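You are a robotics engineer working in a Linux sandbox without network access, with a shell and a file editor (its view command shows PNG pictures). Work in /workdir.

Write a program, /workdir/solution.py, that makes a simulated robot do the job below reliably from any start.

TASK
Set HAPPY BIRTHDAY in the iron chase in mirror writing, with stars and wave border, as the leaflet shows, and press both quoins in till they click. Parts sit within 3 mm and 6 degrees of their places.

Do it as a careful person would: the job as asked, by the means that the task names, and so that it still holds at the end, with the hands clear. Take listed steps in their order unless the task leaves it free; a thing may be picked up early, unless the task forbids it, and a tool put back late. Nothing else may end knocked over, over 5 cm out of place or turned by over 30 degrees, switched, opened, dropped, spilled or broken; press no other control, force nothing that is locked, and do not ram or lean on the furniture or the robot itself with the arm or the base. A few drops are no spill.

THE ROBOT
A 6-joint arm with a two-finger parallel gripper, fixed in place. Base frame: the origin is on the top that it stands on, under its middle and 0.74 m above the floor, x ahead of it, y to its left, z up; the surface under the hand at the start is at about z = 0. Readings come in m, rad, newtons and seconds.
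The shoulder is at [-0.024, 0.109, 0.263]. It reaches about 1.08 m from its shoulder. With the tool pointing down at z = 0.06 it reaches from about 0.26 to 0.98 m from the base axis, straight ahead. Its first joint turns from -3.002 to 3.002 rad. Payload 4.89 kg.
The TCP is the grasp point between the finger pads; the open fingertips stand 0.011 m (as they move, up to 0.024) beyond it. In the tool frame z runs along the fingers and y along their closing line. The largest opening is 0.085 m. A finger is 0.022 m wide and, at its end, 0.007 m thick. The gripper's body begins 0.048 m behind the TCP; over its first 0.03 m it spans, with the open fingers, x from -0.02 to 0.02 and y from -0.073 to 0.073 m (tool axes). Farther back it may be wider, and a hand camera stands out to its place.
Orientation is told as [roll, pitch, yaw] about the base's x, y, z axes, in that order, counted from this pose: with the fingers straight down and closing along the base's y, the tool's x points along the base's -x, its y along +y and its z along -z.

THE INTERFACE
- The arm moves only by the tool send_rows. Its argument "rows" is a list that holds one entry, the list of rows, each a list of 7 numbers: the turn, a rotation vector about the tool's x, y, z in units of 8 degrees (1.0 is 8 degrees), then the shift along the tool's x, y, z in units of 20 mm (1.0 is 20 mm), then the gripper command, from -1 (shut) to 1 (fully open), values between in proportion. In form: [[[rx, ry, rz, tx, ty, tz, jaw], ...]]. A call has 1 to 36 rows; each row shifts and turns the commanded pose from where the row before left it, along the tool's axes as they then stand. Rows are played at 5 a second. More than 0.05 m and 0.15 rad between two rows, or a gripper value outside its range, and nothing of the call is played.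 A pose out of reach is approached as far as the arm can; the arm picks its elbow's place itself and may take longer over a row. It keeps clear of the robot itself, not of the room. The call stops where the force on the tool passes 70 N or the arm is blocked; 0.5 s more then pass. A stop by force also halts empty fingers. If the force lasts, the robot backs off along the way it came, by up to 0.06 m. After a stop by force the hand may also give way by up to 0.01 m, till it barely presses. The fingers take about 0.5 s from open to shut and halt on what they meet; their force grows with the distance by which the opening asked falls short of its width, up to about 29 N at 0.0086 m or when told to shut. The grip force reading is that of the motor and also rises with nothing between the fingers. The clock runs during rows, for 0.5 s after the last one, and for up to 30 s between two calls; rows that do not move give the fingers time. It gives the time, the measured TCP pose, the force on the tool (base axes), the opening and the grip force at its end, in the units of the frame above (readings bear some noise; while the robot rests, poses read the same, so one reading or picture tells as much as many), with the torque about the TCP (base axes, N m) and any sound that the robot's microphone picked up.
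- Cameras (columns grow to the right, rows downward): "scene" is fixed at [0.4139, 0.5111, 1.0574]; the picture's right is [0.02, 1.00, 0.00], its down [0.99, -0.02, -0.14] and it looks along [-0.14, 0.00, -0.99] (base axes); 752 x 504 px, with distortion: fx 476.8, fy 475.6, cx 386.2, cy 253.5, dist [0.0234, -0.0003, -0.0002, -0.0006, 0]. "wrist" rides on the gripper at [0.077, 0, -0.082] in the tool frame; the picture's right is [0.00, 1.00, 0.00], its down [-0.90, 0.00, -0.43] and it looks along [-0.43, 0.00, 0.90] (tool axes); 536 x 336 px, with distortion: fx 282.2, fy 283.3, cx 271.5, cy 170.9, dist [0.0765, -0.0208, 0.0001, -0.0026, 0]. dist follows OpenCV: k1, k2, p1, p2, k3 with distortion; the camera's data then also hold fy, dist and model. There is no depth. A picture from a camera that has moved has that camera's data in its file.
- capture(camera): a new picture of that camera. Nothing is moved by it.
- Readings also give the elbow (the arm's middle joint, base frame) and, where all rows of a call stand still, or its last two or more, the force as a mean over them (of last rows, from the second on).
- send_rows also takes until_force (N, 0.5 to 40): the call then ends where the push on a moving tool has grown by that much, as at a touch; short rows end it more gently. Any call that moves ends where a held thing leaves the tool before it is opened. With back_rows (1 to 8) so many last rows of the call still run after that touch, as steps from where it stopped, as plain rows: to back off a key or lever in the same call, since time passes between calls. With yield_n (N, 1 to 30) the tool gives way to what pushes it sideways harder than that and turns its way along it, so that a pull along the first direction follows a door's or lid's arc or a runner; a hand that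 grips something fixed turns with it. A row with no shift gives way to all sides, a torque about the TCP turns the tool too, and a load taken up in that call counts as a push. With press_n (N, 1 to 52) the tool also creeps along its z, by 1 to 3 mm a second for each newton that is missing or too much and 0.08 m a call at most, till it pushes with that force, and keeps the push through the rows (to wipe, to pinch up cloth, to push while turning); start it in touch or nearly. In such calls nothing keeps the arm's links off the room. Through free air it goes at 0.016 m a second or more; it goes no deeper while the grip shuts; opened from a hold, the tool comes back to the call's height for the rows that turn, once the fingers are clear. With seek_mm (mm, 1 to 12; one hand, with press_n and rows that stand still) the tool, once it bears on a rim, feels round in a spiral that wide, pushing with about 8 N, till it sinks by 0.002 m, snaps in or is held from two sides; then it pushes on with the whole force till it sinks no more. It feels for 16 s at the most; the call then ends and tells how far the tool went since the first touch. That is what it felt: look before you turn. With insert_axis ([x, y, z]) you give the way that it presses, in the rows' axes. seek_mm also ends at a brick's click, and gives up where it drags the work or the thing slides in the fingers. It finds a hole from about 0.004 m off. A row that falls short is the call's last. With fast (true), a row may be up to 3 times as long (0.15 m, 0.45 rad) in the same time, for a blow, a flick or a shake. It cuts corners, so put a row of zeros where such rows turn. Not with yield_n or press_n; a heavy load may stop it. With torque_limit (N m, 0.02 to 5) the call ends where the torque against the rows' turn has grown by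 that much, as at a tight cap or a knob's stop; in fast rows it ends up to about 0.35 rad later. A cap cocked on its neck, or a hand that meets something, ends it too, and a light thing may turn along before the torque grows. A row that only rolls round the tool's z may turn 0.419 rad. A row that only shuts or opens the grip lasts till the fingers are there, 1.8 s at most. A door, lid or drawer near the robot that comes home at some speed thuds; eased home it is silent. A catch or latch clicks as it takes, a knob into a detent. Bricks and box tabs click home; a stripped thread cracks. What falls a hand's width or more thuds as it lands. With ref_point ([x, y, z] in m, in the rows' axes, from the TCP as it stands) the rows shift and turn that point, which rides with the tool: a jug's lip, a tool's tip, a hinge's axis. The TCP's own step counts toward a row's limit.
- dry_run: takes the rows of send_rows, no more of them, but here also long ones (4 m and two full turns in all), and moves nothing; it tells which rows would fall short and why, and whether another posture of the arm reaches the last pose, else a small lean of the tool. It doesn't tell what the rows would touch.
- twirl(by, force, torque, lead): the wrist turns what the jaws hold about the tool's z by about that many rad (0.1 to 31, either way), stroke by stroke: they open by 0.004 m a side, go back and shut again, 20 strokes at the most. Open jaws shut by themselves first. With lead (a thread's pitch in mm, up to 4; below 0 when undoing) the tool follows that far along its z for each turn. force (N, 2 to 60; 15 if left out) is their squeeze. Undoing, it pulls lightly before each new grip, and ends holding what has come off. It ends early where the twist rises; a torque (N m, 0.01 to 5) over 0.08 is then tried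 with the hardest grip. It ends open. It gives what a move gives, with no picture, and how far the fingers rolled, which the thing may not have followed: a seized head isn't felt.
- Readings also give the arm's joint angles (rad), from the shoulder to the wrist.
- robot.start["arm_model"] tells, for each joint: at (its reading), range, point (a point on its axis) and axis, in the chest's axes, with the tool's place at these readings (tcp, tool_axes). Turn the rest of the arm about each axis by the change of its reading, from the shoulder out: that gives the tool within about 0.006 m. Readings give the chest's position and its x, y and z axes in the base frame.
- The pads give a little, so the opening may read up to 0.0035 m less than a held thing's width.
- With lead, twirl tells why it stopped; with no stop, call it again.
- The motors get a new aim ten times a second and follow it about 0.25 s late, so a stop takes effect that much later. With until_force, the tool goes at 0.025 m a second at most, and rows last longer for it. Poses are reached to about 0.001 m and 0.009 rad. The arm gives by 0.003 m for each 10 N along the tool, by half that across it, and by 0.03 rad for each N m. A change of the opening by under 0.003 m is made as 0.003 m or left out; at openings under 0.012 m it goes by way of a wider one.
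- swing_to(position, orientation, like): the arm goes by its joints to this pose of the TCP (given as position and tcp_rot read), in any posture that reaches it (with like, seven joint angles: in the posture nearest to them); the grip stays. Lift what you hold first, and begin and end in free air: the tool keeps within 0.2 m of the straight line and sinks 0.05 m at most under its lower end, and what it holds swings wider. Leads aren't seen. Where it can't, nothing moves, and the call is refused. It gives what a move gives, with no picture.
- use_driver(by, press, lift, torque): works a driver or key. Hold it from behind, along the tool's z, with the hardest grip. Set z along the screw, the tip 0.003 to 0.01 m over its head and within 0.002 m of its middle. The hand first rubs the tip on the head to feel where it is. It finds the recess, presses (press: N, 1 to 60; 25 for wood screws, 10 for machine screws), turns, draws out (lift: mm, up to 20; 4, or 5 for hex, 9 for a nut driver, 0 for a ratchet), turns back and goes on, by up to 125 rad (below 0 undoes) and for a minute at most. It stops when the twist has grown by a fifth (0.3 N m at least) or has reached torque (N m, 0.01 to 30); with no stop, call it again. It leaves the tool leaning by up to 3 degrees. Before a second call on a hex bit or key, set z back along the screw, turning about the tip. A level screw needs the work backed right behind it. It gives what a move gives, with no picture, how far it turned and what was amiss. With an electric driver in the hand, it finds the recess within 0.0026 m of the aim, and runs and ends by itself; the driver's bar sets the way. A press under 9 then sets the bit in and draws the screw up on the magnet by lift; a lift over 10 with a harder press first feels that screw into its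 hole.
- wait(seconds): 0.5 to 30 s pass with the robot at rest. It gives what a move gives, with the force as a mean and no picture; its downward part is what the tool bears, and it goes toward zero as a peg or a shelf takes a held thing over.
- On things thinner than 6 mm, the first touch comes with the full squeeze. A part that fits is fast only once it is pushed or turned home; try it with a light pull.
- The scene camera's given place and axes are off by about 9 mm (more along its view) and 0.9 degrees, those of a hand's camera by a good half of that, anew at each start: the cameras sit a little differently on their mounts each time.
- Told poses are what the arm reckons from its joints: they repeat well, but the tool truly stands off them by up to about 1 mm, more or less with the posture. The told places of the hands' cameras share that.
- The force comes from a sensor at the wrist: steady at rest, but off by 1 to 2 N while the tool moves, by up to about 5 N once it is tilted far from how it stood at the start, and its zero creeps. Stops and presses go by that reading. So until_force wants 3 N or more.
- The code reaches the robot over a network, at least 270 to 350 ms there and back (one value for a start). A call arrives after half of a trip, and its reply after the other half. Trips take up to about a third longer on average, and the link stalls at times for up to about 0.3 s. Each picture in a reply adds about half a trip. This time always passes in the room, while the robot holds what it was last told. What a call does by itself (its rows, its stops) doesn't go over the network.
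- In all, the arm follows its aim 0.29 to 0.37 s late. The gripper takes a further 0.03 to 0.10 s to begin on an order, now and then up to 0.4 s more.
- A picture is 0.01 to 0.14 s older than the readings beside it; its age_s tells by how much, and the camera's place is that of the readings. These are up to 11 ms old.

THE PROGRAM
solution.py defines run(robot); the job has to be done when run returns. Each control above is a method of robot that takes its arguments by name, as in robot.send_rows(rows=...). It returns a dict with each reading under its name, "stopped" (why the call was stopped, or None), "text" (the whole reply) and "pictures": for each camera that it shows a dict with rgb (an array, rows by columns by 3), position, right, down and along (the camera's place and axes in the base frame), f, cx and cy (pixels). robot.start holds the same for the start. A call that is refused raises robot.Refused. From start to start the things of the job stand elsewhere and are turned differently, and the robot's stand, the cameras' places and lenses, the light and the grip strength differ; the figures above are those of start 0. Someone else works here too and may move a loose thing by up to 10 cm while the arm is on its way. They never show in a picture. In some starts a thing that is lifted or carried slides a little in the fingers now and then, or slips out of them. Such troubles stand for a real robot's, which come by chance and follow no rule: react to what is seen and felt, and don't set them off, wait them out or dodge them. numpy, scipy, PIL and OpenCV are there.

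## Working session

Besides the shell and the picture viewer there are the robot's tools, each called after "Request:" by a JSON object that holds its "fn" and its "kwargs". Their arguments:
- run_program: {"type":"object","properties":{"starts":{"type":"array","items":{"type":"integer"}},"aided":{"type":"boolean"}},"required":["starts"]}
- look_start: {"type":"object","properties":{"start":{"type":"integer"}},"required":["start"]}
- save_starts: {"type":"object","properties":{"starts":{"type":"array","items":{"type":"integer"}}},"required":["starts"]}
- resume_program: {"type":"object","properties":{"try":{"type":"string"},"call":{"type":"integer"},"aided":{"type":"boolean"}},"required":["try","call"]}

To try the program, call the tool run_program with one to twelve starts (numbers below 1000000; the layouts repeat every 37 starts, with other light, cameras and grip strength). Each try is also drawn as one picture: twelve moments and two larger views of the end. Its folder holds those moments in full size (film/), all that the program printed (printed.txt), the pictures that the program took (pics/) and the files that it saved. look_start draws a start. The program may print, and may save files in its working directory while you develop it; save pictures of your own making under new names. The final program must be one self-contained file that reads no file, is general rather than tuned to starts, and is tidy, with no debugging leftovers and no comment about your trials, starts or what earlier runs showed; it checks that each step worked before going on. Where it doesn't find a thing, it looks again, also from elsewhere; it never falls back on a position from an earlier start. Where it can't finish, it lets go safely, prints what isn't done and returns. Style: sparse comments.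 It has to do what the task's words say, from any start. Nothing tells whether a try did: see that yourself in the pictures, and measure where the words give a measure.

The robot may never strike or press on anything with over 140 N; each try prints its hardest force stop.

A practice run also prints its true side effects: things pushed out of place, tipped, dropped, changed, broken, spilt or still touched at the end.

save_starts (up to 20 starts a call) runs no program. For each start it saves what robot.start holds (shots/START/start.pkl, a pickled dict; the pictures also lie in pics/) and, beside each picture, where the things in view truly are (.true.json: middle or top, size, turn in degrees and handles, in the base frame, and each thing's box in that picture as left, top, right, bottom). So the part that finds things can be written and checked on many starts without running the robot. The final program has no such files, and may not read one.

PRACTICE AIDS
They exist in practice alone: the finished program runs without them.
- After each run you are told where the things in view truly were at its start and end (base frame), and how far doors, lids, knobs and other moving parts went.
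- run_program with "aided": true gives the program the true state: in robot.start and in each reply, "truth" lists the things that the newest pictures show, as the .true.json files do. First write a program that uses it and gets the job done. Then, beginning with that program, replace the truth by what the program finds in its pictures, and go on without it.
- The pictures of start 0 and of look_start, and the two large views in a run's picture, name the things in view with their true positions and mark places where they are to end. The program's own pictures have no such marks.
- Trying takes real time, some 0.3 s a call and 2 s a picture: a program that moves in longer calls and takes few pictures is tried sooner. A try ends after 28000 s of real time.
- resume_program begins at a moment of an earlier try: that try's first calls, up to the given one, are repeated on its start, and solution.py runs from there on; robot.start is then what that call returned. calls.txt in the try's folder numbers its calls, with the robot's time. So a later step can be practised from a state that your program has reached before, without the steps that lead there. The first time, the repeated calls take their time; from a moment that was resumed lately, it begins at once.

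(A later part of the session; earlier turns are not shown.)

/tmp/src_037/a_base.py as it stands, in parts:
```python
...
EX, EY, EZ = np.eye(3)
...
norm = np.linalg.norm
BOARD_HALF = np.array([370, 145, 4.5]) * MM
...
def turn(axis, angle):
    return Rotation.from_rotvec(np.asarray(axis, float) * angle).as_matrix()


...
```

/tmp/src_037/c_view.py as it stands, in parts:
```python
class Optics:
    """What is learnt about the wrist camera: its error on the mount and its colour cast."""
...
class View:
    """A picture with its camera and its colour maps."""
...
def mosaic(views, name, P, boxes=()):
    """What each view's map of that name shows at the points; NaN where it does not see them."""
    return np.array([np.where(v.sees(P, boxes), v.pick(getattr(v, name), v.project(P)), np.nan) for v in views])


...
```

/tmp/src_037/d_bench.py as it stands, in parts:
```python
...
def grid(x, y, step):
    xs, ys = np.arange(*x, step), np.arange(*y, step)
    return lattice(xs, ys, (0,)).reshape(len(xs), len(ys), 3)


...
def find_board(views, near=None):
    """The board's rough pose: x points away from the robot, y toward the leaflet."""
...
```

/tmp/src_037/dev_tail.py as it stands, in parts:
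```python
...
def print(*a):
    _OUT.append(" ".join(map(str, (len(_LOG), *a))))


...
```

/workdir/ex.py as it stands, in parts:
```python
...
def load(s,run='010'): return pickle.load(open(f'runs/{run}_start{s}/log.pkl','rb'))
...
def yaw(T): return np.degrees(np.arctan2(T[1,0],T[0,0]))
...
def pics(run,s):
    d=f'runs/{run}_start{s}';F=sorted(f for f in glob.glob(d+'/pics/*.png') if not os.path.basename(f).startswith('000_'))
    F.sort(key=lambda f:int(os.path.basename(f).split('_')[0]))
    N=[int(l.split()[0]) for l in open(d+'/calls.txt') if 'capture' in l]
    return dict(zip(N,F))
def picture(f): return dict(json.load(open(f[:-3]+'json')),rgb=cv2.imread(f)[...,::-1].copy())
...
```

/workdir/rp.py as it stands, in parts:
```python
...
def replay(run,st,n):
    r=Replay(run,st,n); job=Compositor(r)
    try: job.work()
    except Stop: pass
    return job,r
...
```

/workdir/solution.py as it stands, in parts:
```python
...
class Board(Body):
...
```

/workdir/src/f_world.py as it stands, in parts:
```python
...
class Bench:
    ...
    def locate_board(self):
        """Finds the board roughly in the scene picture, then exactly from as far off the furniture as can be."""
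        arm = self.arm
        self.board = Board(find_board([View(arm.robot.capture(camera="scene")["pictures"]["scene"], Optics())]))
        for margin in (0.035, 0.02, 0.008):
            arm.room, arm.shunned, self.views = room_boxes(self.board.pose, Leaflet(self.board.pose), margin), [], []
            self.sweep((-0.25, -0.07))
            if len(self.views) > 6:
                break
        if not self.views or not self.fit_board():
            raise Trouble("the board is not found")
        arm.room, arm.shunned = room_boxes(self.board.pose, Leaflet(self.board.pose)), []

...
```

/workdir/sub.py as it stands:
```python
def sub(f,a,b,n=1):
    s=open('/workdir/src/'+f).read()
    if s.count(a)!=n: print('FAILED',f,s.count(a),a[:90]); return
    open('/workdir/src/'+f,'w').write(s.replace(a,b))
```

View /workdir/v/m.png

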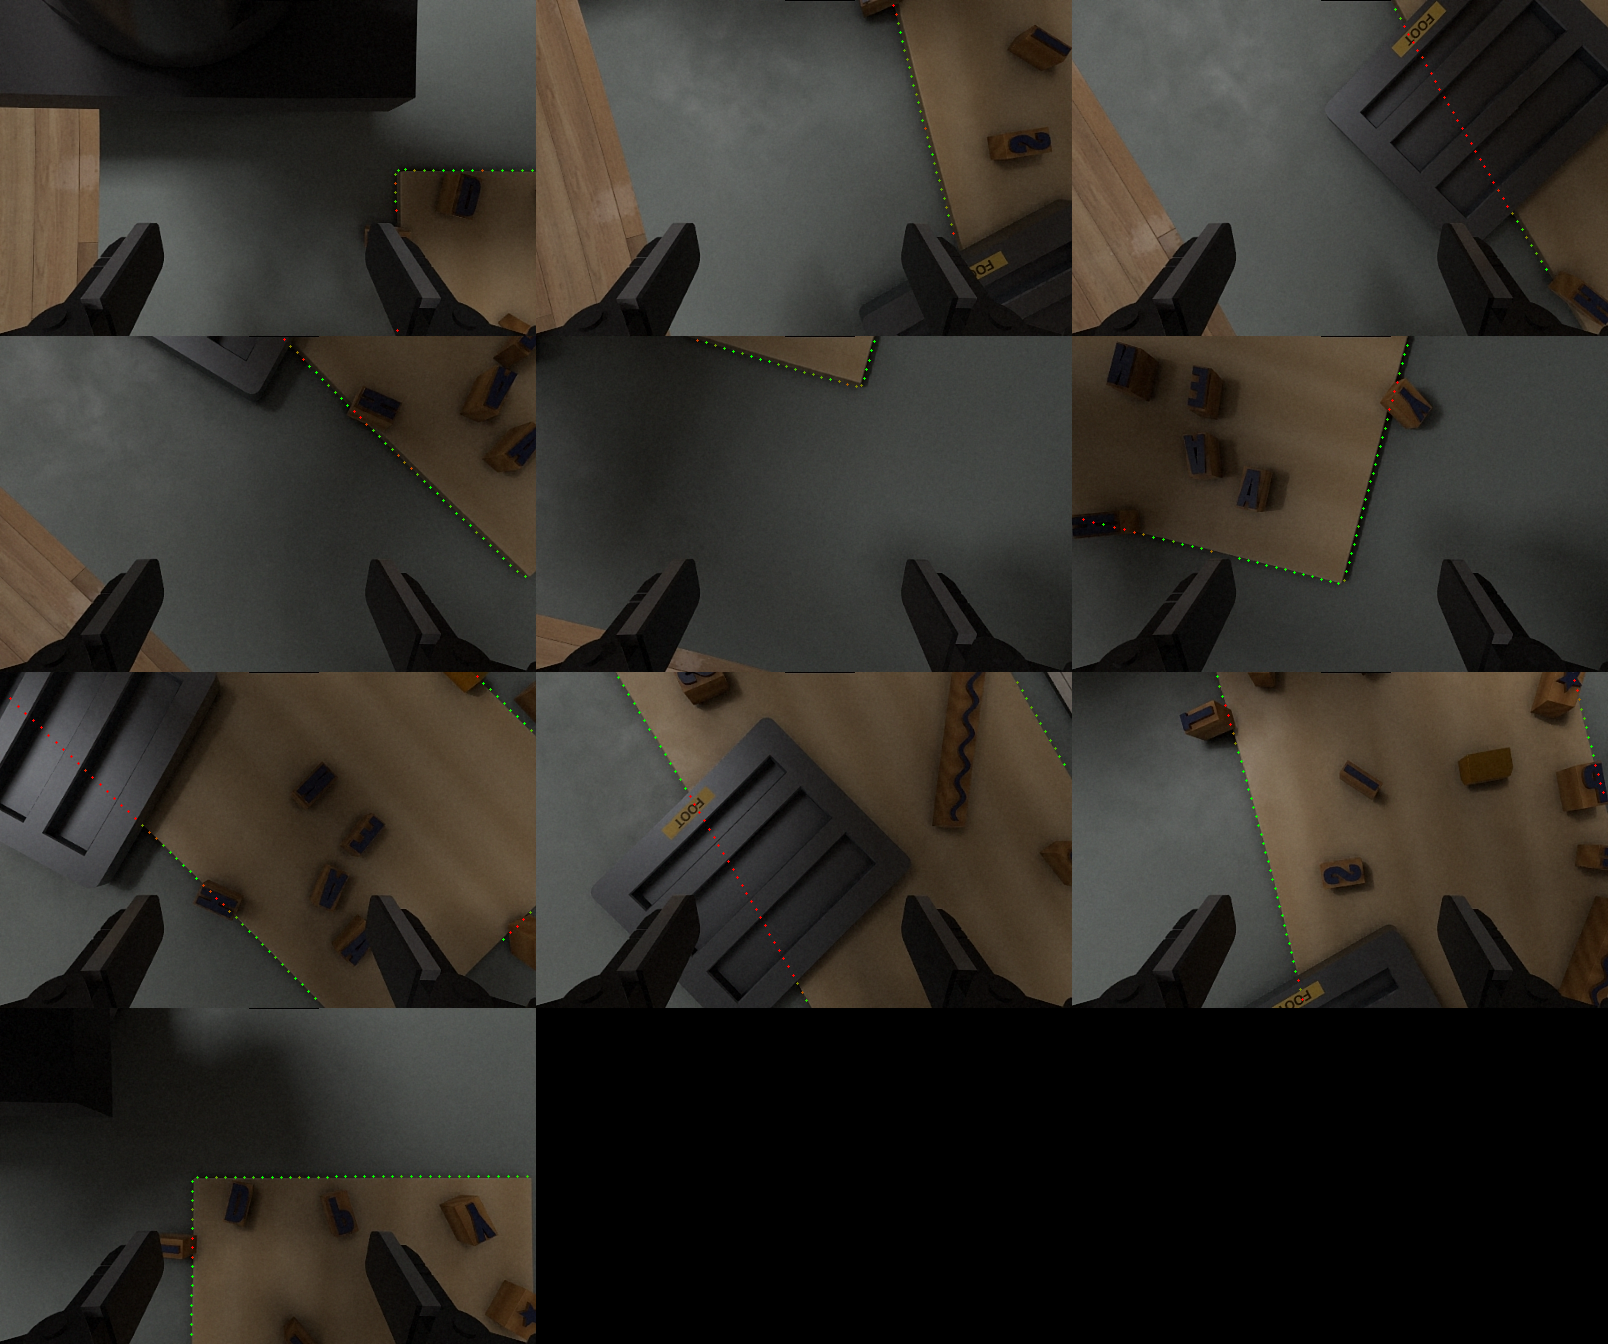

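```bash
cd /workdir; export OMP_NUM_THREADS=1; grep -E "^[0-9]+ (Looking|Trying|trouble|BACK)" runs/037_start1019/out.txt | cut -c1-110 | awk '{k=$0; sub(/^[0-9]+ /,"",k); if (k==p) n++; else {if (n) print "   x" n+1; n=0; print}; p=k}' | head -60; cat > t81.py <<'E'
exec(open('/workdir/rp.py').read())
P=pics('037',1019)
S=[k for k,f in P.items() if 'scene' in f]
for k in S:
    T=find_board([View(picture(P[k]),Optics())]);print(k,T[:2,3],yaw(T))
E
python3 t81.py
```

```text
0 trouble 0.0m
31 Looking again: not enough values to unpack (expected 3, got 0)
31 trouble 46.50
65 Looking again: not enough values to unpack (expected 3, got 0)
65 trouble 107.10
76 BACK OUT time: 125.4
77 Trying another viewpoint: out of reach
101 Looking again: not enough values to unpack (expected 3, got 0)
101 trouble 165.40
112 BACK OUT time: 183.8
113 Trying another viewpoint: out of reach
135 Looking again: not enough values to unpack (expected 3, got 0)
135 trouble 217.30
138 BACK OUT time: 225.2
139 Trying another viewpoint: out of reach
173 Looking again: not enough values to unpack (expected 3, got 0)
173 trouble 287.00
175 Trying another viewpoint: no free path
   x21
193 Looking again: not enough values to unpack (expected 3, got 0)
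193 trouble 372.30
195 BACK OUT time: 381.6
196 Trying another viewpoint: out of reach
230 Looking again: not enough values to unpack (expected 3, got 0)
230 trouble 440.90
241 BACK OUT time: 459.1
242 Trying another viewpoint: out of reach
270 Looking again: not enough values to unpack (expected 3, got 0)
270 trouble 506.80
272 Trying another viewpoint: no free path
   x27
272 Looking again: the board is not found
272 trouble 509.10
273 Trying another viewpoint: no free path
   x27
273 Looking again: the board is not found
273 trouble 509.10
274 Trying another viewpoint: no free path
   x27
274 Looking again: the board is not found
274 trouble 509.10
275 Trying another viewpoint: no free path
   x27
275 Looking again: the board is not found
1 [0.55 0.3 ] 0.0
33 [0.556 0.3  ] 0.0
67 [0.55 0.3 ] 0.0
103 [0.55 0.3 ] 0.0
137 [0.55 0.3 ] 0.0
175 [ 0.43  -0.252] -1.9999999999999918
194 [0.55 0.3 ] 0.0
232 [0.55 0.3 ] 0.0
272 [ 0.43  -0.252] -1.9999999999999918
273 [ 0.43  -0.252] -1.9999999999999918
274 [ 0.43  -0.252] -1.9999999999999918
275 [ 0.43  -0.252] -1.9999999999999918
```

```bash
cd /workdir; export OMP_NUM_THREADS=1; cat > t82.py <<'E'
exec(open('/workdir/rp.py').read())
H=pickle.load(open('/tmp/scenes.pkl','rb'));B=pickle.load(open('/tmp/boards_old.pkl','rb'))
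step=.006;P = grid((-0.8, 1.2), (-1.2, 1.2), step) + EZ * 2 * BOARD_HALF[2]
J=[(s,s,h) for s,(h,l,g) in list(H.items())[::3]]
for s in (1065, 1033, 1072, 1019, 1110, 1067, 1054):
    for k,f in pics('037',s).items():
        if 'scene' in f and k>1: J.append((s,s*1000+k,mosaic([View(picture(f),Optics())],'hue',P)[0]))
def out(x,y): return np.maximum(np.abs(x) - BOARD_HALF[0], np.abs(y) - BOARD_HALF[1])
square=grid(*[(-.48,.48+step/2)]*2,step);A=np.radians([0,44,90,134,136,46])
O=[out(*np.moveaxis(square@turn(EZ,a),-1,0)[:2]) for a in A]
r=norm(P,axis=-1)
for name,wi,wo,ring in (('sym',-1,1,.04),('asym',0,2,.04),('asym3',0,3,.04),('asym6',0,2,.06),('neg',-.3,3,.06)):
  R=[]
  for s,key,h in J:
    T=B[s] if s!=372 else B[2]
    bench=np.nanpercentile(h[(r>.3)&(r<.9)&(P[...,0]>0)],15)
    w=np.float32(np.nan_to_num(np.clip((h-bench-.25)/.05,-1,1)))
    a,b=np.where(w>0,w,-wi*w),np.where(w>0,wo*w,w)
    S=np.array([cv2.filter2D(np.float32(a),-1,np.float32(np.clip(-o/step,0,1)*(o>-ring)),borderType=cv2.BORDER_CONSTANT)-cv2.filter2D(np.float32(b),-1,np.float32(np.clip(o/step,0,1)*(o<ring)),borderType=cv2.BORDER_CONSTANT) for o in O]).max(0)
    d=norm((P-T[:3,3])[...,:2],axis=-1);near=np.where(d<.3,S,-1e9)
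    R.append((key,S[d>.3].max()/near.max(),d.ravel()[near.argmax()]))
  R=np.array(R);print(name,np.percentile(R[:,1],(50,95,100)),np.percentile(R[:,2],(50,95,100)),R[np.argsort(-R[:,1])[:5],:2].round(2).tolist())
E
python3 t82.py
```

```text
sym [0.461 0.675 1.004] [0.    0.008 0.051] [[1019175.0, 1.0], [1019273.0, 1.0], [1019274.0, 1.0], [1019272.0, 1.0], [1019275.0, 1.0]]
asym [0.692 0.894 0.914] [0.    0.011 0.068] [[1027.0, 0.91], [1019033.0, 0.9], [1019274.0, 0.9], [1019275.0, 0.9], [1019273.0, 0.9]]
asym3 [0.681 0.96  1.11 ] [0.    0.016 0.271] [[1027.0, 1.11], [7.0, 1.0], [1072080.0, 0.97], [1066.0, 0.97], [1072302.0, 0.97]]
asym6 [0.69  0.881 0.938] [0.006 0.013 0.068] [[1019274.0, 0.94], [1019275.0, 0.94], [1019273.0, 0.94], [1019272.0, 0.94], [1019175.0, 0.93]]
neg [0.576 0.817 0.898] [0.006 0.013 0.068] [[1019274.0, 0.9], [1019273.0, 0.9], [1019275.0, 0.9], [1019272.0, 0.9], [1019175.0, 0.89]]
```

```bash
cd /workdir; export OMP_NUM_THREADS=1; python3 - <<'E'
from sub import sub
sub('f_world.py','''        """Finds the board roughly in the scene picture, then exactly from as far off the furniture as can be."""
        arm = self.arm
        self.board = Board(find_board([View(arm.robot.capture(camera="scene")["pictures"]["scene"], Optics())]))
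''','''        """Finds the board roughly in the scene pictures, then exactly from as far off the furniture as can be."""
        arm = self.arm
        replies = arm.robot.start, arm.robot.capture(camera="scene")
        self.board = Board(find_board([View(reply["pictures"]["scene"], Optics()) for reply in replies]))
''')
E
cat > t81.py <<'E'
exec(open('/workdir/rp.py').read())
P=pics('037',1019)
for k in (175,272):
    T=find_board([View(picture(P[j]),Optics()) for j in (1,k)]);print(k,T[:2,3],yaw(T))
for s in (1019,1110):
    job,r=replay('037',s,60);print(r.i,job.bench.board.edges,job.bench.chase and job.bench.chase.edges)
E
python3 t81.py; ./build.sh dev; python3 und.py solution.py; rm -rf /tmp/src_038; cp -r src /tmp/src_038
```

```text
175 [0.55 0.3 ] 0.0
272 [0.55 0.3 ] 0.0
DIFF rows 31
31 0.6285681796475305 0.663165385189915
DIFF rows 33
33 0.8162827003531979 0.5128699927222161
undefined {}
unused {'lettering': 435, '__getattr__': 2163, '_': 363}
```

Request:
{"fn": "run_program", "kwargs": {"starts": [1065,1033,1072,1019,1110,1067,1054], "aided": true}}

```text
start 1065: the program ran to its end; ended at 976 s after 407 calls; force stops 0; side effects: none; picture: runs/038_start1065/film.png
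truly, at the start (base frame, m): iron chase middle [0.313, 0.51, 0.017], turned 138.0 degrees; star block middle [-0.014, 0.431, 0.021], turned 5.0 degrees; letter h block middle [0.089, 0.52, 0.021], turned -118.0 degrees; letter a block middle [0.522, 0.751, 0.021], turned 109.0 degrees; letter p block middle [0.22, 0.315, 0.012], turned 71.0 degrees; letter p block middle [0.11, 0.449, 0.021], turned 42.0 degrees; letter y block middle [0.317, 0.815, 0.021], turned -120.0 degrees; star block middle [0.449, 0.781, 0.021], turned -9.0 degrees; letter b block middle [0.23, 0.78, 0.021], turned 63.0 degrees; letter i block middle [-0.042, 0.339, 0.021], turned -64.0 degrees; letter r block middle [0.44, 0.849, 0.021], turned 105.0 degrees; letter t block middle [0.092, 0.263, 0.021], turned -149.0 degrees; letter h block middle [0.408, 0.598, 0.021], turned -75.0 degrees; letter d block middle [0.083, 0.348, 0.021], turned -78.0 degrees; letter a block middle [0.416, 0.687, 0.021], turned 89.0 degrees; letter y block middle [-0.033, 0.476, 0.021], turned 132.0 degrees
truly, at the end (base frame, m): iron chase middle [0.313, 0.51, 0.017], turned 138.0 degrees; star block middle [0.319, 0.444, 0.026], turned 138.0 degrees; letter h block middle [0.314, 0.518, 0.027], turned 138.0 degrees; letter a block middle [0.34, 0.495, 0.027], turned 138.0 degrees; letter p block middle [0.288, 0.471, 0.027], turned 138.0 degrees; letter p block middle [0.274, 0.484, 0.027], turned 138.0 degrees; letter y block middle [0.303, 0.458, 0.027], turned 138.0 degrees; star block middle [0.233, 0.522, 0.029], turned 138.0 degrees; letter b block middle [0.266, 0.562, 0.029], turned 138.0 degrees; letter i block middle [0.277, 0.552, 0.028], turned -42.0 degrees; letter r block middle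 [0.289, 0.541, 0.028], turned 138.0 degrees; letter t block middle [0.302, 0.53, 0.028], turned 138.0 degrees; letter h block middle [0.247, 0.508, 0.028], turned 138.0 degrees; letter d block middle [0.327, 0.507, 0.027], turned 138.0 degrees; letter a block middle [0.261, 0.496, 0.028], turned 138.0 degrees; letter y block middle [0.354, 0.482, 0.026], turned 138.0 degrees
1 troubles; 407 The forme is set, and both quoins have clicked. 407 time 975.6 cpu 165 calls 407 pictures 102

start 1033: the program ran to its end; ended at 1603 s after 574 calls; force stops 0; side effects: none; picture: runs/038_start1033/film.png
truly, at the start (base frame, m): iron chase middle [0.239, -0.601, 0.019], turned 90.0 degrees; star block middle [0.389, -0.309, 0.021], turned 1.0 degrees; letter h block middle [0.453, -0.358, 0.021], turned 35.0 degrees; letter a block middle [0.236, -0.846, 0.021], turned 128.0 degrees; letter p block middle [0.132, -0.311, 0.012], turned -9.0 degrees; letter p block middle [0.311, -0.349, 0.021], turned -175.0 degrees; letter y block middle [0.323, -0.841, 0.021], turned -57.0 degrees; star block middle [0.382, -0.885, 0.021], turned -62.0 degrees; letter b block middle [0.358, -0.456, 0.021], turned -10.0 degrees; letter i block middle [0.092, -0.523, 0.012], turned -13.0 degrees; letter r block middle [0.435, -0.838, 0.021], turned -81.0 degrees; letter t block middle [0.278, -0.227, 0.021], turned 31.0 degrees; letter h block middle [0.225, -0.725, 0.021], turned -90.0 degrees; letter d block middle [0.232, -0.248, 0.021], turned -40.0 degrees; letter a block middle [0.221, -0.942, 0.017], turned 164.0 degrees; letter y block middle [0.354, -0.241, 0.021], turned 79.0 degrees
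truly, at the end (base frame, m): iron chase middle [0.239, -0.601, 0.019], turned 90.0 degrees; star block middle [0.194, -0.533, 0.029], turned 90.0 degrees; letter h block middle [0.193, -0.553, 0.029], turned 90.0 degrees; letter a block middle [0.193, -0.571, 0.029], turned 90.0 degrees; letter p block middle [0.193, -0.609, 0.029], turned 90.0 degrees; letter p block middle [0.194, -0.589, 0.029], turned 90.0 degrees; letter y block middle [0.194, -0.629, 0.029], turned 90.0 degrees; star block middle [0.194, -0.649, 0.029], turned 90.0 degrees; letter b block middle [0.246, -0.531, 0.029], turned 90.0 degrees; letter i block middle [0.245, -0.545, 0.029], turned 90.0 degrees; letter r block middle [0.245, -0.561, 0.029], turned 90.0 degrees; letter t block middle [0.246, -0.579, 0.029], turned 90.0 degrees; letter h block middle [0.245, -0.595, 0.029], turned 90.0 degrees; letter d block middle [0.245, -0.613, 0.029], turned 90.0 degrees; letter a block middle [0.245, -0.63, 0.029], turned 90.0 degrees; letter y block middle [0.246, -0.65, 0.029], turned 90.0 degrees
3 troubles; 574 The forme is set, and both quoins have clicked. 574 time 1602.4 cpu 280 calls 574 pictures 156

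start 1072: the program ran to its end; ended at 1115 s after 451 calls; force stops 0; side effects: none; picture: runs/038_start1072/film.png
truly, at the start (base frame, m): iron chase middle [0.202, 0.59, 0.019], turned 45.0 degrees; star block middle [-0.086, 0.503, 0.021], turned -173.0 degrees; letter h block middle [0.013, 0.559, 0.021], turned 166.0 degrees; letter a block middle [0.425, 0.732, 0.021], turned 128.0 degrees; letter p block middle [0.164, 0.346, 0.012], turned 64.0 degrees; letter p block middle [0.087, 0.723, 0.021], turned 59.0 degrees; letter y block middle [0.3, 0.863, 0.021], turned 58.0 degrees; star block middle [0.402, 0.773, 0.021], turned -112.0 degrees; letter b block middle [0.205, 0.778, 0.021], turned 88.0 degrees; letter i block middle [0.236, 0.439, 0.006], turned -117.0 degrees; letter r block middle [0.424, 0.871, 0.021], turned -107.0 degrees; letter t block middle [0.009, 0.332, 0.021], turned -13.0 degrees; letter h block middle [0.366, 0.639, 0.021], turned 35.0 degrees; letter d block middle [0.019, 0.278, 0.021], turned 103.0 degrees; letter a block middle [0.502, 0.805, 0.021], turned -42.0 degrees; letter y block middle [-0.104, 0.387, 0.021], turned 128.0 degrees
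truly, at the end (base frame, m): iron chase middle [0.202, 0.591, 0.019], turned 45.0 degrees; star block middle [0.136, 0.589, 0.029], turned 45.0 degrees; letter h block middle [0.21, 0.59, 0.029], turned 45.0 degrees; letter a block middle [0.191, 0.644, 0.029], turned 45.0 degrees; letter p block middle [0.164, 0.618, 0.029], turned 45.0 degrees; letter p block middle [0.178, 0.631, 0.029], turned 45.0 degrees; letter y block middle [0.15, 0.604, 0.029], turned 45.0 degrees; star block middle [0.218, 0.671, 0.029], turned 45.0 degrees; letter b block middle [0.256, 0.636, 0.029], turned 45.0 degrees; letter i block middle [0.246, 0.626, 0.029], turned -135.0 degrees; letter r block middle [0.234, 0.614, 0.029], turned 45.0 degrees; letter t block middle [0.222, 0.602, 0.029], turned 45.0 degrees; letter h block middle [0.203, 0.657, 0.029], turned 45.0 degrees; letter d block middle [0.198, 0.578, 0.029], turned 45.0 degrees; letter a block middle [0.186, 0.565, 0.029], turned 45.0 degrees; letter y block middle [0.172, 0.552, 0.029], turned 45.0 degrees
0 troubles; 451 The forme is set, and both quoins have clicked. 451 time 1114.6 cpu 188 calls 451 pictures 108

start 1019: the program ran to its end; ended at 1228 s after 498 calls; force stops 0; side effects: none; picture: runs/038_start1019/film.png
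truly, at the start (base frame, m): iron chase middle [0.554, 0.181, 0.017], turned -75.0 degrees; star block middle [0.296, 0.431, 0.021], turned -120.0 degrees; letter h block middle [0.438, 0.436, 0.021], turned 157.0 degrees; letter a block middle [0.793, 0.24, 0.021], turned -159.0 degrees; letter p block middle [0.219, 0.289, 0.021], turned -73.0 degrees; letter p block middle [0.377, 0.43, 0.021], turned 86.0 degrees; letter y block middle [0.943, 0.327, 0.017], turned -111.0 degrees; star block middle [0.812, 0.481, 0.011], turned -93.0 degrees; letter b block middle [0.674, 0.41, 0.021], turned 96.0 degrees; letter i block middle [0.325, 0.259, 0.021], turned 132.0 degrees; letter r block middle [0.916, 0.416, 0.021], turned 44.0 degrees; letter t block middle [0.246, 0.149, 0.016], turned 180.0 degrees; letter h block middle [0.736, 0.169, 0.021], turned 111.0 degrees; letter d block middle [0.21, 0.206, 0.021], turned -104.0 degrees; letter a block middle [0.839, 0.225, 0.021], turned 3.0 degrees; letter y block middle [0.224, 0.394, 0.021], turned -64.0 degrees
truly, at the end (base frame, m): iron chase middle [0.553, 0.178, 0.017], turned -76.0 degrees; star block middle [0.614, 0.124, 0.025], turned -76.0 degrees; letter h block middle [0.548, 0.171, 0.027], turned -76.0 degrees; letter a block middle [0.54, 0.205, 0.028], turned -76.0 degrees; letter p block middle [0.595, 0.196, 0.028], turned -76.0 degrees; letter p block middle [0.6, 0.178, 0.027], turned -76.0 degrees; letter y block middle [0.535, 0.224, 0.028], turned -75.0 degrees; star block middle [0.586, 0.236, 0.029], turned -76.0 degrees; letter b block middle [0.564, 0.108, 0.025], turned -76.0 degrees; letter i block middle [0.561, 0.123, 0.025], turned 104.0 degrees; letter r block middle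 [0.557, 0.138, 0.026], turned -76.0 degrees; letter t block middle [0.553, 0.155, 0.026], turned -76.0 degrees; letter h block middle [0.609, 0.143, 0.026], turned -76.0 degrees; letter d block middle [0.544, 0.188, 0.027], turned -76.0 degrees; letter a block middle [0.605, 0.16, 0.027], turned -76.0 degrees; letter y block middle [0.591, 0.215, 0.028], turned -76.0 degrees
0 troubles; 498 The forme is set, and both quoins have clicked. 498 time 1227.8 cpu 202 calls 498 pictures 121

start 1110: the program ran to its end; ended at 1133 s after 441 calls; force stops 0; side effects: none; picture: runs/038_start1110/film.png
truly, at the start (base frame, m): iron chase middle [0.202, 0.59, 0.019], turned 45.0 degrees; star block middle [-0.012, 0.49, 0.021], turned 51.0 degrees; letter h block middle [0.039, 0.525, 0.021], turned 0.0 degrees; letter a block middle [0.377, 0.627, 0.021], turned 85.0 degrees; letter p block middle [0.271, 0.375, 0.012], turned -119.0 degrees; letter p block middle [0.016, 0.589, 0.021], turned -87.0 degrees; letter y block middle [0.333, 0.848, 0.021], turned -55.0 degrees; star block middle [0.433, 0.866, 0.021], turned 174.0 degrees; letter b block middle [0.262, 0.764, 0.021], turned 39.0 degrees; letter i block middle [0.272, 0.439, 0.012], turned 43.0 degrees; letter r block middle [0.295, 0.896, 0.021], turned 112.0 degrees; letter t block middle [0.012, 0.433, 0.021], turned -118.0 degrees; letter h block middle [0.453, 0.764, 0.021], turned 52.0 degrees; letter d block middle [-0.033, 0.34, 0.021], turned 130.0 degrees; letter a block middle [0.378, 0.711, 0.021], turned 82.0 degrees; letter y block middle [-0.098, 0.441, 0.021], turned 176.0 degrees
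truly, at the end (base frame, m): iron chase middle [0.202, 0.591, 0.019], turned 45.0 degrees; star block middle [0.218, 0.671, 0.029], turned 45.0 degrees; letter h block middle [0.204, 0.657, 0.029], turned 45.0 degrees; letter a block middle [0.191, 0.644, 0.029], turned 45.0 degrees; letter p block middle [0.164, 0.617, 0.029], turned 45.0 degrees; letter p block middle [0.178, 0.631, 0.029], turned 45.0 degrees; letter y block middle [0.15, 0.604, 0.029], turned 45.0 degrees; star block middle [0.136, 0.589, 0.029], turned 45.0 degrees; letter b block middle [0.256, 0.636, 0.029], turned 45.0 degrees; letter i block middle [0.246, 0.625, 0.029], turned 45.0 degrees; letter r block middle [0.234, 0.614, 0.029], turned 45.0 degrees; letter t block middle [0.222, 0.602, 0.029], turned 45.0 degrees; letter h block middle [0.21, 0.59, 0.029], turned 45.0 degrees; letter d block middle [0.198, 0.578, 0.029], turned 45.0 degrees; letter a block middle [0.186, 0.565, 0.029], turned 45.0 degrees; letter y block middle [0.172, 0.552, 0.029], turned 45.0 degrees
1 troubles; 441 The forme is set, and both quoins have clicked. 441 time 1131.8 cpu 205 calls 441 pictures 117

start 1067: the program ran to its end; ended at 1378 s after 528 calls; force stops 0; side effects: none; picture: runs/038_start1067/film.png
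truly, at the start (base frame, m): iron chase middle [0.233, 0.538, 0.017], turned 139.0 degrees; star block middle [-0.123, 0.406, 0.021], turned 63.0 degrees; letter h block middle [0.176, 0.704, 0.021], turned -62.0 degrees; letter a block middle [0.4, 0.701, 0.021], turned 106.0 degrees; letter p block middle [0.1, 0.393, 0.021], turned -121.0 degrees; letter p block middle [-0.091, 0.576, 0.01], turned -61.0 degrees; letter y block middle [0.315, 0.897, 0.021], turned -123.0 degrees; star block middle [0.302, 0.801, 0.021], turned -68.0 degrees; letter b block middle [0.245, 0.779, 0.021], turned -136.0 degrees; letter i block middle [0.025, 0.279, 0.021], turned -66.0 degrees; letter r block middle [0.413, 0.873, 0.021], turned 10.0 degrees; letter t block middle [-0.013, 0.434, 0.021], turned 51.0 degrees; letter h block middle [0.424, 0.754, 0.021], turned 54.0 degrees; letter d block middle [0.193, 0.335, 0.012], turned 80.0 degrees; letter a block middle [0.485, 0.822, 0.021], turned 87.0 degrees; wave border middle [0.062, 0.669, 0.021], turned -142.0 degrees
truly, at the end (base frame, m): iron chase middle [0.233, 0.537, 0.017], turned 138.0 degrees; star block middle [0.238, 0.471, 0.027], turned 138.0 degrees; letter h block middle [0.167, 0.535, 0.028], turned 138.0 degrees; letter a block middle [0.18, 0.523, 0.028], turned 138.0 degrees; letter p block middle [0.194, 0.511, 0.028], turned 138.0 degrees; letter p block middle [0.208, 0.498, 0.027], turned 138.0 degrees; letter y block middle [0.223, 0.485, 0.027], turned 138.0 degrees; star block middle [0.152, 0.548, 0.029], turned 138.0 degrees; letter b block middle [0.185, 0.588, 0.029], turned 138.0 degrees; letter i block middle [0.196, 0.579, 0.028], turned -42.0 degrees; letter r block middle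 [0.208, 0.568, 0.028], turned 138.0 degrees; letter t block middle [0.221, 0.557, 0.028], turned 138.0 degrees; letter h block middle [0.233, 0.545, 0.028], turned 138.0 degrees; letter d block middle [0.247, 0.534, 0.027], turned 138.0 degrees; letter a block middle [0.26, 0.522, 0.027], turned 138.0 degrees; letter y block middle [0.274, 0.509, 0.027], turned 138.0 degrees
2 troubles; 528 The forme is set, and both quoins have clicked. 528 time 1377.0 cpu 257 calls 528 pictures 135

start 1054: the program ran to its end; ended at 1208 s after 491 calls; force stops 0; side effects: none; picture: runs/038_start1054/film.png
truly, at the start (base frame, m): iron chase middle [0.186, -0.545, 0.017], turned -84.0 degrees; star block middle [0.419, -0.313, 0.021], turned 87.0 degrees; letter h block middle [0.447, -0.49, 0.021], turned 145.0 degrees; letter a block middle [0.146, -0.714, 0.012], turned 22.0 degrees; letter p block middle [0.27, -0.195, 0.021], turned 167.0 degrees; letter p block middle [0.347, -0.39, 0.021], turned -25.0 degrees; letter y block middle [0.332, -0.832, 0.021], turned 78.0 degrees; star block middle [0.37, -0.884, 0.021], turned 81.0 degrees; letter b block middle [0.402, -0.674, 0.021], turned 72.0 degrees; letter i block middle [0.251, -0.338, 0.021], turned 168.0 degrees; letter r block middle [0.427, -0.814, 0.021], turned 118.0 degrees; letter t block middle [0.157, -0.354, 0.018], turned -121.0 degrees; letter h block middle [0.233, -0.912, 0.021], turned 89.0 degrees; letter d block middle [0.062, -0.255, 0.012], turned -10.0 degrees; letter a block middle [0.216, -0.863, 0.021], turned 147.0 degrees; letter y block middle [0.416, -0.215, 0.021], turned -56.0 degrees
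truly, at the end (base frame, m): iron chase middle [0.185, -0.546, 0.017], turned -84.0 degrees; star block middle [0.238, -0.609, 0.029], turned -84.0 degrees; letter h block middle [0.235, -0.589, 0.029], turned -84.0 degrees; letter a block middle [0.234, -0.571, 0.029], turned -84.0 degrees; letter p block middle [0.229, -0.534, 0.028], turned -84.0 degrees; letter p block middle [0.231, -0.553, 0.029], turned -84.0 degrees; letter y block middle [0.227, -0.514, 0.028], turned -84.0 degrees; star block middle [0.225, -0.494, 0.028], turned -84.0 degrees; letter b block middle [0.186, -0.616, 0.027], turned -84.0 degrees; letter i block middle [0.185, -0.602, 0.027], turned 96.0 degrees; letter r block middle [0.183, -0.586, 0.027], turned -84.0 degrees; letter t block middle [0.181, -0.569, 0.027], turned -84.0 degrees; letter h block middle [0.179, -0.552, 0.027], turned -84.0 degrees; letter d block middle [0.177, -0.535, 0.027], turned -84.0 degrees; letter a block middle [0.176, -0.517, 0.027], turned -84.0 degrees; letter y block middle [0.174, -0.498, 0.027], turned -84.0 degrees
0 troubles; 491 The forme is set, and both quoins have clicked. 491 time 1207.4 cpu 201 calls 491 pictures 121
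```

```bash
cd /workdir; export OMP_NUM_THREADS=1; ./tr.sh 038 | cut -c1-170; cat src/g_plan.py
```

```text
== runs/038_start1019
498 | time 1227.8 cpu 202 calls 498 pictures 121
== runs/038_start1033
219 | Looking again: stopped in row 10: the held thing left the tool; the commanded pose is now the measured one
417,523 | Looking again: stopped in row 4: the held thing left the tool; the commanded pose is now the measured one
574 | time 1602.4 cpu 280 calls 574 pictures 156
== runs/038_start1054
319 | take <D e0.87 L0.97 v1 sure flat > [   0.    0. 1000.] [-304.9 -247.3    7. ] lean 0.77 ASKEW
491 | time 1207.4 cpu 201 calls 491 pictures 121
== runs/038_start1065
79 | Looking again: 'H' is not between the fingers as planned
219 | SLID [-0.  30.1  0.  -2.6  0.   3.9]
407 | time 975.6 cpu 165 calls 407 pictures 102
== runs/038_start1067
307 | Looking again: stopped in row 8: the held thing left the tool; the commanded pose is now the measured one
478 | Looking again: stopped in row 10: the held thing left the tool; the commanded pose is now the measured one
528 | time 1377.0 cpu 257 calls 528 pictures 135
== runs/038_start1072
79 | SLID [-0.   6.7  0.  -2.3  0.   3.4]
451 | time 1114.6 cpu 188 calls 451 pictures 108
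== runs/038_start1110
182 | Looking again: 'B' is not between the fingers as planned
441 | time 1131.8 cpu 205 calls 441 pictures 117
HOVER = 0.055


class Slot:
    """A part's place in the chase's frame."""

    def __init__(self, kind, channel, x):
        self.kind, self.channel = kind, channel
        self.seat = pose(p=(x, CHANNELS[channel][:, 1].mean(), FLOOR + kind.half[2]))

    def holds(self, T):
        """Whether a part at the pose T sits in this place."""
        miss = untwist(inv(self.seat) @ T)
        return norm(miss[3:]) < 0.005 and norm(miss[:3] * (0.55, 1, 1)) < 6 * DEG and displacement(self.kind.half, T, self.seat) < 0.007


def forme():
    """The slots in the order of work. In mirror writing each line begins at the right."""
    slots, quoins, end = [], [], CHANNELS[0][:, 0].max()
    for channel, line in enumerate(("*HAPPY*", "BIRTHDAY")):
        edge = end
        for letter in line:
            slots.append(Slot(TYPE[letter], channel, edge - TYPE[letter].half[0]))
            edge -= 2 * TYPE[letter].half[0]
        quoins.append(Slot(QUOIN, channel, (edge - end) / 2))
    return slots + [Slot(WAVE, 2, 0)] + quoins


class Grasp:
    """A tool pose in the part's frame, with the part's width between the fingers; askew, it takes the corners."""

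    def __init__(self, tool, width, margin=0.006, askew=False):
        self.tool, self.width, self.opening, self.askew = tool, width, width + 2 * margin, askew


def hover(T):
    """The pose from which open fingers come beside a part: from above, or from behind if it is a tall one."""
    raised = np.array(T)
    raised[..., :3, 3] += HOVER * np.where(T[..., 2:3, 3] > 0.055, -T[..., :3, 2], unit(EZ - T[..., 2:3, 1] * T[..., :3, 1]))
    return raised


def as_balls(half, T):
    P = lattice(*[np.linspace(-h, h, int(h / 0.012) + 2) for h in half])
    return np.c_[apply(T, P), np.zeros(len(P))]


def displacement(half, a, b):
    return norm(apply(a, corners(half)) - apply(b, corners(half)), axis=1).max()


def headroom(part, tools, width, up):
    """How far the hand stays above the part's lowest point when that direction of the part is up."""
    balls = hand_balls(width)
    heights = (up @ tools[:, :3, :3]) @ balls[:, :3].T + (tools[:, :3, 3] @ up)[:, None] - balls[:, 3]
    return heights.min(1) + np.abs(up) @ part.half


def one_per_turn(poses, costs):
    """The index of the cheapest pose of each orientation, the cheapest first; infinite costs are left out."""
    best = {}
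    for k in np.argsort(costs)[:np.isfinite(costs).sum()]:
        best.setdefault(poses[k][:3, :3].tobytes(), k)
    return list(best.values())


def turns_to_upright(kind, up):
    if up[2] or (kind is WAVE and up[1]):
        return 0 if up[2] > 0 else 2
    return 1


@cache
def grasps(kind, axis):
    """Tool poses that close along the axis and cover enough of the part, with a cost for each."""
    low, high = np.r_[-kind.half[:2], kind.flank.min() if axis == 0 else -kind.half[2]], np.r_[kind.half[:2], kind.flank.max()]
    face = lattice(*[(0,) if k == axis else np.arange(low[k] + 0.001, high[k], 0.002) for k in range(3)])
    tips = lattice(*[(0,) if k == axis else np.linspace(-h - 0.002, h + 0.002, 19) for k, h in enumerate(kind.half)])
    y, tools, costs = np.eye(3)[axis], [], []
    for angle in np.arange(0, 360, 10) * DEG:
        z = turn(y, angle) @ np.roll(y, 1)
        x = np.cross(y, z)
        offset = face - tips[:, None]
        covered = (np.abs(offset @ x) < 0.011) & (np.abs(offset @ z + 0.015) < 0.015)
        area = covered.sum(1) * 4
        lever = norm(covered @ face, axis=1) / np.maximum(covered.sum(1), 1)
        for k in np.flatnonzero((area > 55) & (lever < 0.068)):
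            T = pose(np.c_[x, y, z], tips[k] - z * fingertip(2 * kind.half[axis]))
            tools += [T, T @ HALF_TURN]
            costs += [300 / min(area[k], 260) + lever[k] / 0.03 + 2 * (lever[k] > 0.036) + (axis == 2) * 0.5] * 2
    return np.array(tools), np.array(costs)


class Planner:
    """Chooses how to take a part, and where to put it down if it cannot go straight into the chase."""

    def __init__(self, bench):
        self.bench, self.arm = bench, bench.arm

    def obstacles(self, part):
        return [self.bench.board.box, *self.bench.chase.bars, *self.bench.boxes(part)]

    def room_for(self, tools, grasp, boxes):
        """The hand's least clearance while it comes down to the poses and shuts."""
        gap = self.arm.clearance(tools, grasp.width, boxes)
        for share in (0, 0.3, 1):
            free = gap > 0
            if free.any():
                raised = tools[free] + share * (hover(tools[free]) - tools[free])
                gap[free] = np.minimum(gap[free], self.arm.clearance(raised, grasp.opening, boxes))
        return gap

    def setting_grasps(self, kind, slot):
        """Grasps from above that leave the part's right side free and can reach the slot, if one is given."""
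        width, found = 2 * kind.half[1], []
        for pitch in np.array([0, -10, 10, -20, 20]) * DEG:
            tip = np.array([0 if kind is WAVE else kind.half[0] - 0.013, 0, kind.half[2] - 0.0095 + 0.011 * abs(pitch)])
            for roll in (0, np.pi):
                R = turn(EY, pitch) @ turn(EZ, roll) @ DOWN
                tool = pose(R, tip - R[:, 2] * fingertip(width))
                put = self.bench.chase.pose @ slot.seat @ tool if slot else None
                if not slot or self.arm.clearance([put, hover(put)], width).min() > 0.002:
                    found += [Grasp(tool, width, margin) for margin in (0.006, 0.003)]
            if found:
                break
        return found

    def setting_grasp(self, part, slot):
        """The best grasp that takes the part straight to the slot, or None; a part may count as turned round."""
        options = []
        for T in part.equal_poses:
            for grasp in self.setting_grasps(part.kind, slot):
                ends = np.array([T, self.bench.chase.pose @ slot.seat]) @ grasp.tool
                if self.room_for(ends[:1], grasp, self.obstacles(part))[0] > 0.002:
                    roll = np.ptp(self.arm.model.solve(ends)[0][:, 5])
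                    options.append((self.arm.effort(ends)[0] + roll + 10 * (grasp.opening < grasp.width + 0.01), grasp, T))
        if not options:
            return None
        _, grasp, part.pose = min(options, key=lambda option: option[0])
        return grasp

    def pickups(self, part, T, up, skew):
        """For each direction the best grasp that takes the part at the pose T and can land it with its axis up upward."""
        options = []
        for axis in range(3):
            width = 2 * part.half @ np.abs(turn(up, skew)[:, axis])
            if up[axis] or abs(T[2, axis]) > 0.6 or width > 0.06:
                continue
            tools, costs = grasps(part.kind, axis)
            tools = pose(turn(up, skew)) @ tools
            lean, landing_lean = -tools[:, :3, 2] @ T[2, :3], -tools[:, :3, 2] @ up
            keep = (lean > 0.3) & (landing_lean > 0.3)
            tools, costs = tools[keep], (costs + 2 * (1 - lean) + 2 * (1 - landing_lean))[keep]
            above = headroom(part, tools, width, up)
            keep = (above > 0.002) & (headroom(part, tools, width, T[2, :3]) > 0.0015)
            tools, costs, above = tools[keep], costs[keep], above[keep]
            if not keep.any():
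                continue
            for margin in (0.006, 0.003):
                taken, jaws = T @ tools, Grasp(None, width, margin)
                gap = self.room_for(taken, jaws, self.obstacles(part))
                gap[self.arm.clearance(taken, jaws.opening, [(T, part.half)]) < 0.001] = 0
                gap[self.arm.clearance(hover(taken), jaws.opening, [(T, part.half)]) < 0.008] = 0
                total = costs + 0.1 * self.arm.effort(taken) + (margin < 0.006)
                total += np.maximum(0.004 - gap, 0) / 0.002 + np.maximum(0.004 - above, 0) / 0.002
                options += [(total[k], Grasp(tools[k], width, margin, skew != 0)) for k in np.flatnonzero(gap > 0.0015)]
        return [options[k][1] for k in one_per_turn([grasp.tool for _, grasp in options], [c for c, _ in options])]

    def landings(self, part, up):
        """Free, level places for the part with its axis up upward, with a cost for each."""
        bench = self.bench
        spots = lattice(np.arange(-0.3, 0.35, 0.03), np.arange(-0.3, 0.11, 0.03), (0,))
        places = apply(bench.board.pose, spots)
        turns = np.array([turn(EZ, a) @ align(up, EZ) for a in np.arange(0, 360, 30) * DEG])
        reach = norm(places[:, :2] - self.arm.model.origin[:2], axis=1)
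        levels = bench.level(places)
        poses = np.array([resting(part.kind, R, p, level) for p, level in zip(places, levels) for R in turns])
        cost = np.repeat(3 * norm(places - bench.chase.place, axis=1) + 20 * (reach - 0.58) ** 2 + (levels == 0), len(turns))
        halo = as_balls((part.half + 0.015) * (up == 0), np.eye(4))[:, :3]
        P = halo @ poses[:, :3, :3].transpose(0, 2, 1) + poses[:, None, :3, 3]
        level = bench.level(P)
        P[..., 2] = 0.015
        gap = np.min([box_distance(body, P).min(1) for body in [bench.chase.box, *bench.boxes(part), *self.arm.STAND]], 0)
        keep = (np.ptp(level, axis=1) == 0) & (gap > 0.012)
        return poses[keep], (cost + np.maximum(0.04 - gap, 0) / 0.015)[keep]

    def transfers(self, part, T, up, slot, skew=0):
        """Yields grasps, each with a pose in which it can put the part down; an upright part can be set from there."""
        options = self.pickups(part, T, up, skew)
        if not options:
            return
        boxes, (poses, cost) = self.obstacles(part), self.landings(part, up)
        if up[2] > 0:
            free = np.zeros(len(poses), bool)
            for grasp in self.setting_grasps(part.kind, slot)[::2]:
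                taken = poses @ grasp.tool
                free |= (self.room_for(taken, grasp, boxes) > 0.005) & (self.arm.clearance(hover(taken), grasp.opening) > 0.02)
            poses, cost = poses[free], cost[free]
        for grasp in options if len(poses) else ():
            put = poses @ grasp.tool
            good = self.arm.clearance(hover(put), grasp.opening, boxes, 0.02) > 0.012
            good &= self.arm.clearance(put, grasp.width, boxes) > 0.0015
            good &= self.arm.clearance(put, grasp.width + 0.008, boxes) > 0.0015
            q = self.arm.model.solve(np.array([T @ grasp.tool, *put]))[0]
            total = cost + 0.2 * np.abs(q[1:] - q[0]).max(1) + 2 * np.maximum(np.abs(q[1:, 5]) - 2.6, 0)
            for k in one_per_turn(poses, np.where(good, total, np.inf))[::2]:
                if self.arm.clearance([hover(put[k])], grasp.opening, [(poses[k], part.half)]) > 0.009:
                    yield grasp, poses[k]

    def transfer(self, part, slot, T=None, moves=4):
        """The first grasp and landing of a way to get the part upright and free to be set; None if there is none."""
        T = part.pose if T is None else T
        now = Part(part.kind, T).up
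        turns = turns_to_upright(part.kind, now)
        ups = [[EZ], [EZ], [EX, -EX]][turns]
        for up in ups + [now] * (0 < turns < moves):
            for grasp, landing in islice(self.transfers(part, T, up, slot), 10):
                if up[2] > 0 or self.transfer(part, slot, landing, turns_to_upright(part.kind, up)):
                    return grasp, landing
        return None

    def fetch(self, part, slot):
        """A grasp askew to the part's sides, with a landing, for a part that the hand cannot face squarely."""
        skews = np.array([12, -12, 24, -24, 36, -36, 45, -45]) * DEG
        return next((plan for skew in skews for plan in self.transfers(part, part.pose, part.up, slot, skew)), None)

    def pushers(self, part, way):
        """Tool poses in which the shut fingertips stand a little behind the part, the most upright first."""
        reach, drop = np.abs(np.array([way, EZ]) @ part.pose[:3, :3]) @ part.half
        side, bottom = np.cross(EZ, way), part.place[2] - drop
        heading = turn(EZ, np.arctan2(way[1], way[0])) @ DOWN
        leans = sorted(lattice(*[np.arange(-60, 61, 15)] * 2) * DEG, key=norm)
        turns = np.array([turn(way, a) @ turn(side, b) @ turn(EZ, k * np.pi / 2) @ heading for a, b in leans for k in range(4)])
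        tips = lattice((-0.011, 0.011), (-0.007, 0.007), (fingertip(0),)) @ turns.transpose(0, 2, 1)
        places = (part.place - way * (reach + 0.008)) * (1, 1, 0) - (tips.mean(1) @ side)[:, None] * side
        places -= (tips @ way).max(1)[:, None] * way + tips[..., 2].min(1)[:, None] * EZ
        heights = [bottom + h for h in (0.004, 0.008, 0.012) if h < 2 * drop - 0.004]
        return np.array([pose(R, p + EZ * h) for R, p in zip(turns, places) for h in heights])

    def strokes(self, part, way):
        """Yields the free pushes along the way, the shortest first, as length, way and first pose of the tool."""
        boxes, body = self.obstacles(part), as_balls(part.half - 0.002, part.pose)[:, :3]
        tools = self.pushers(part, way)
        tools = tools[self.room_for(tools, Grasp(None, 0, 0), [part.box, *boxes]) > 0.002]
        for cm in range(38):
            d = way * cm / 100
            gap = min(box_distance(other, body + d).min() for other in boxes + self.arm.room + self.arm.STAND)
            if not len(tools) or gap < -0.001 or self.bench.level(part.place + d) != self.bench.level(part.place):
                return
            tools = tools[self.arm.clearance(pose(p=d + way * 0.008) @ tools, 0, boxes) > 0.002]
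            if len(tools) and cm in (3, 5, 8, 12, 16, 21, 26, 31, 37):
                yield cm / 100, way, tools[0]

    def shove(self, part, slot):
        """The ends of a push that leaves the part lying flat where it can be taken, or None."""
        R = part.pose[:3, :3]
        axes = np.argsort(-np.abs(R[2]).round(2), kind="stable")[1:]
        ways = [self.strokes(part, unit(R[:, k] * (s, s, 0))) for k in axes for s in (1, -1)]
        for length, way, tool in merge(*ways, key=lambda stroke: stroke[0]):
            if self.transfer(part, slot, part.laid(part.place + way * (length - 0.015), self.bench.level(part.place))):
                return tool, shifted(tool, way * (length + 0.008))
        return None
```

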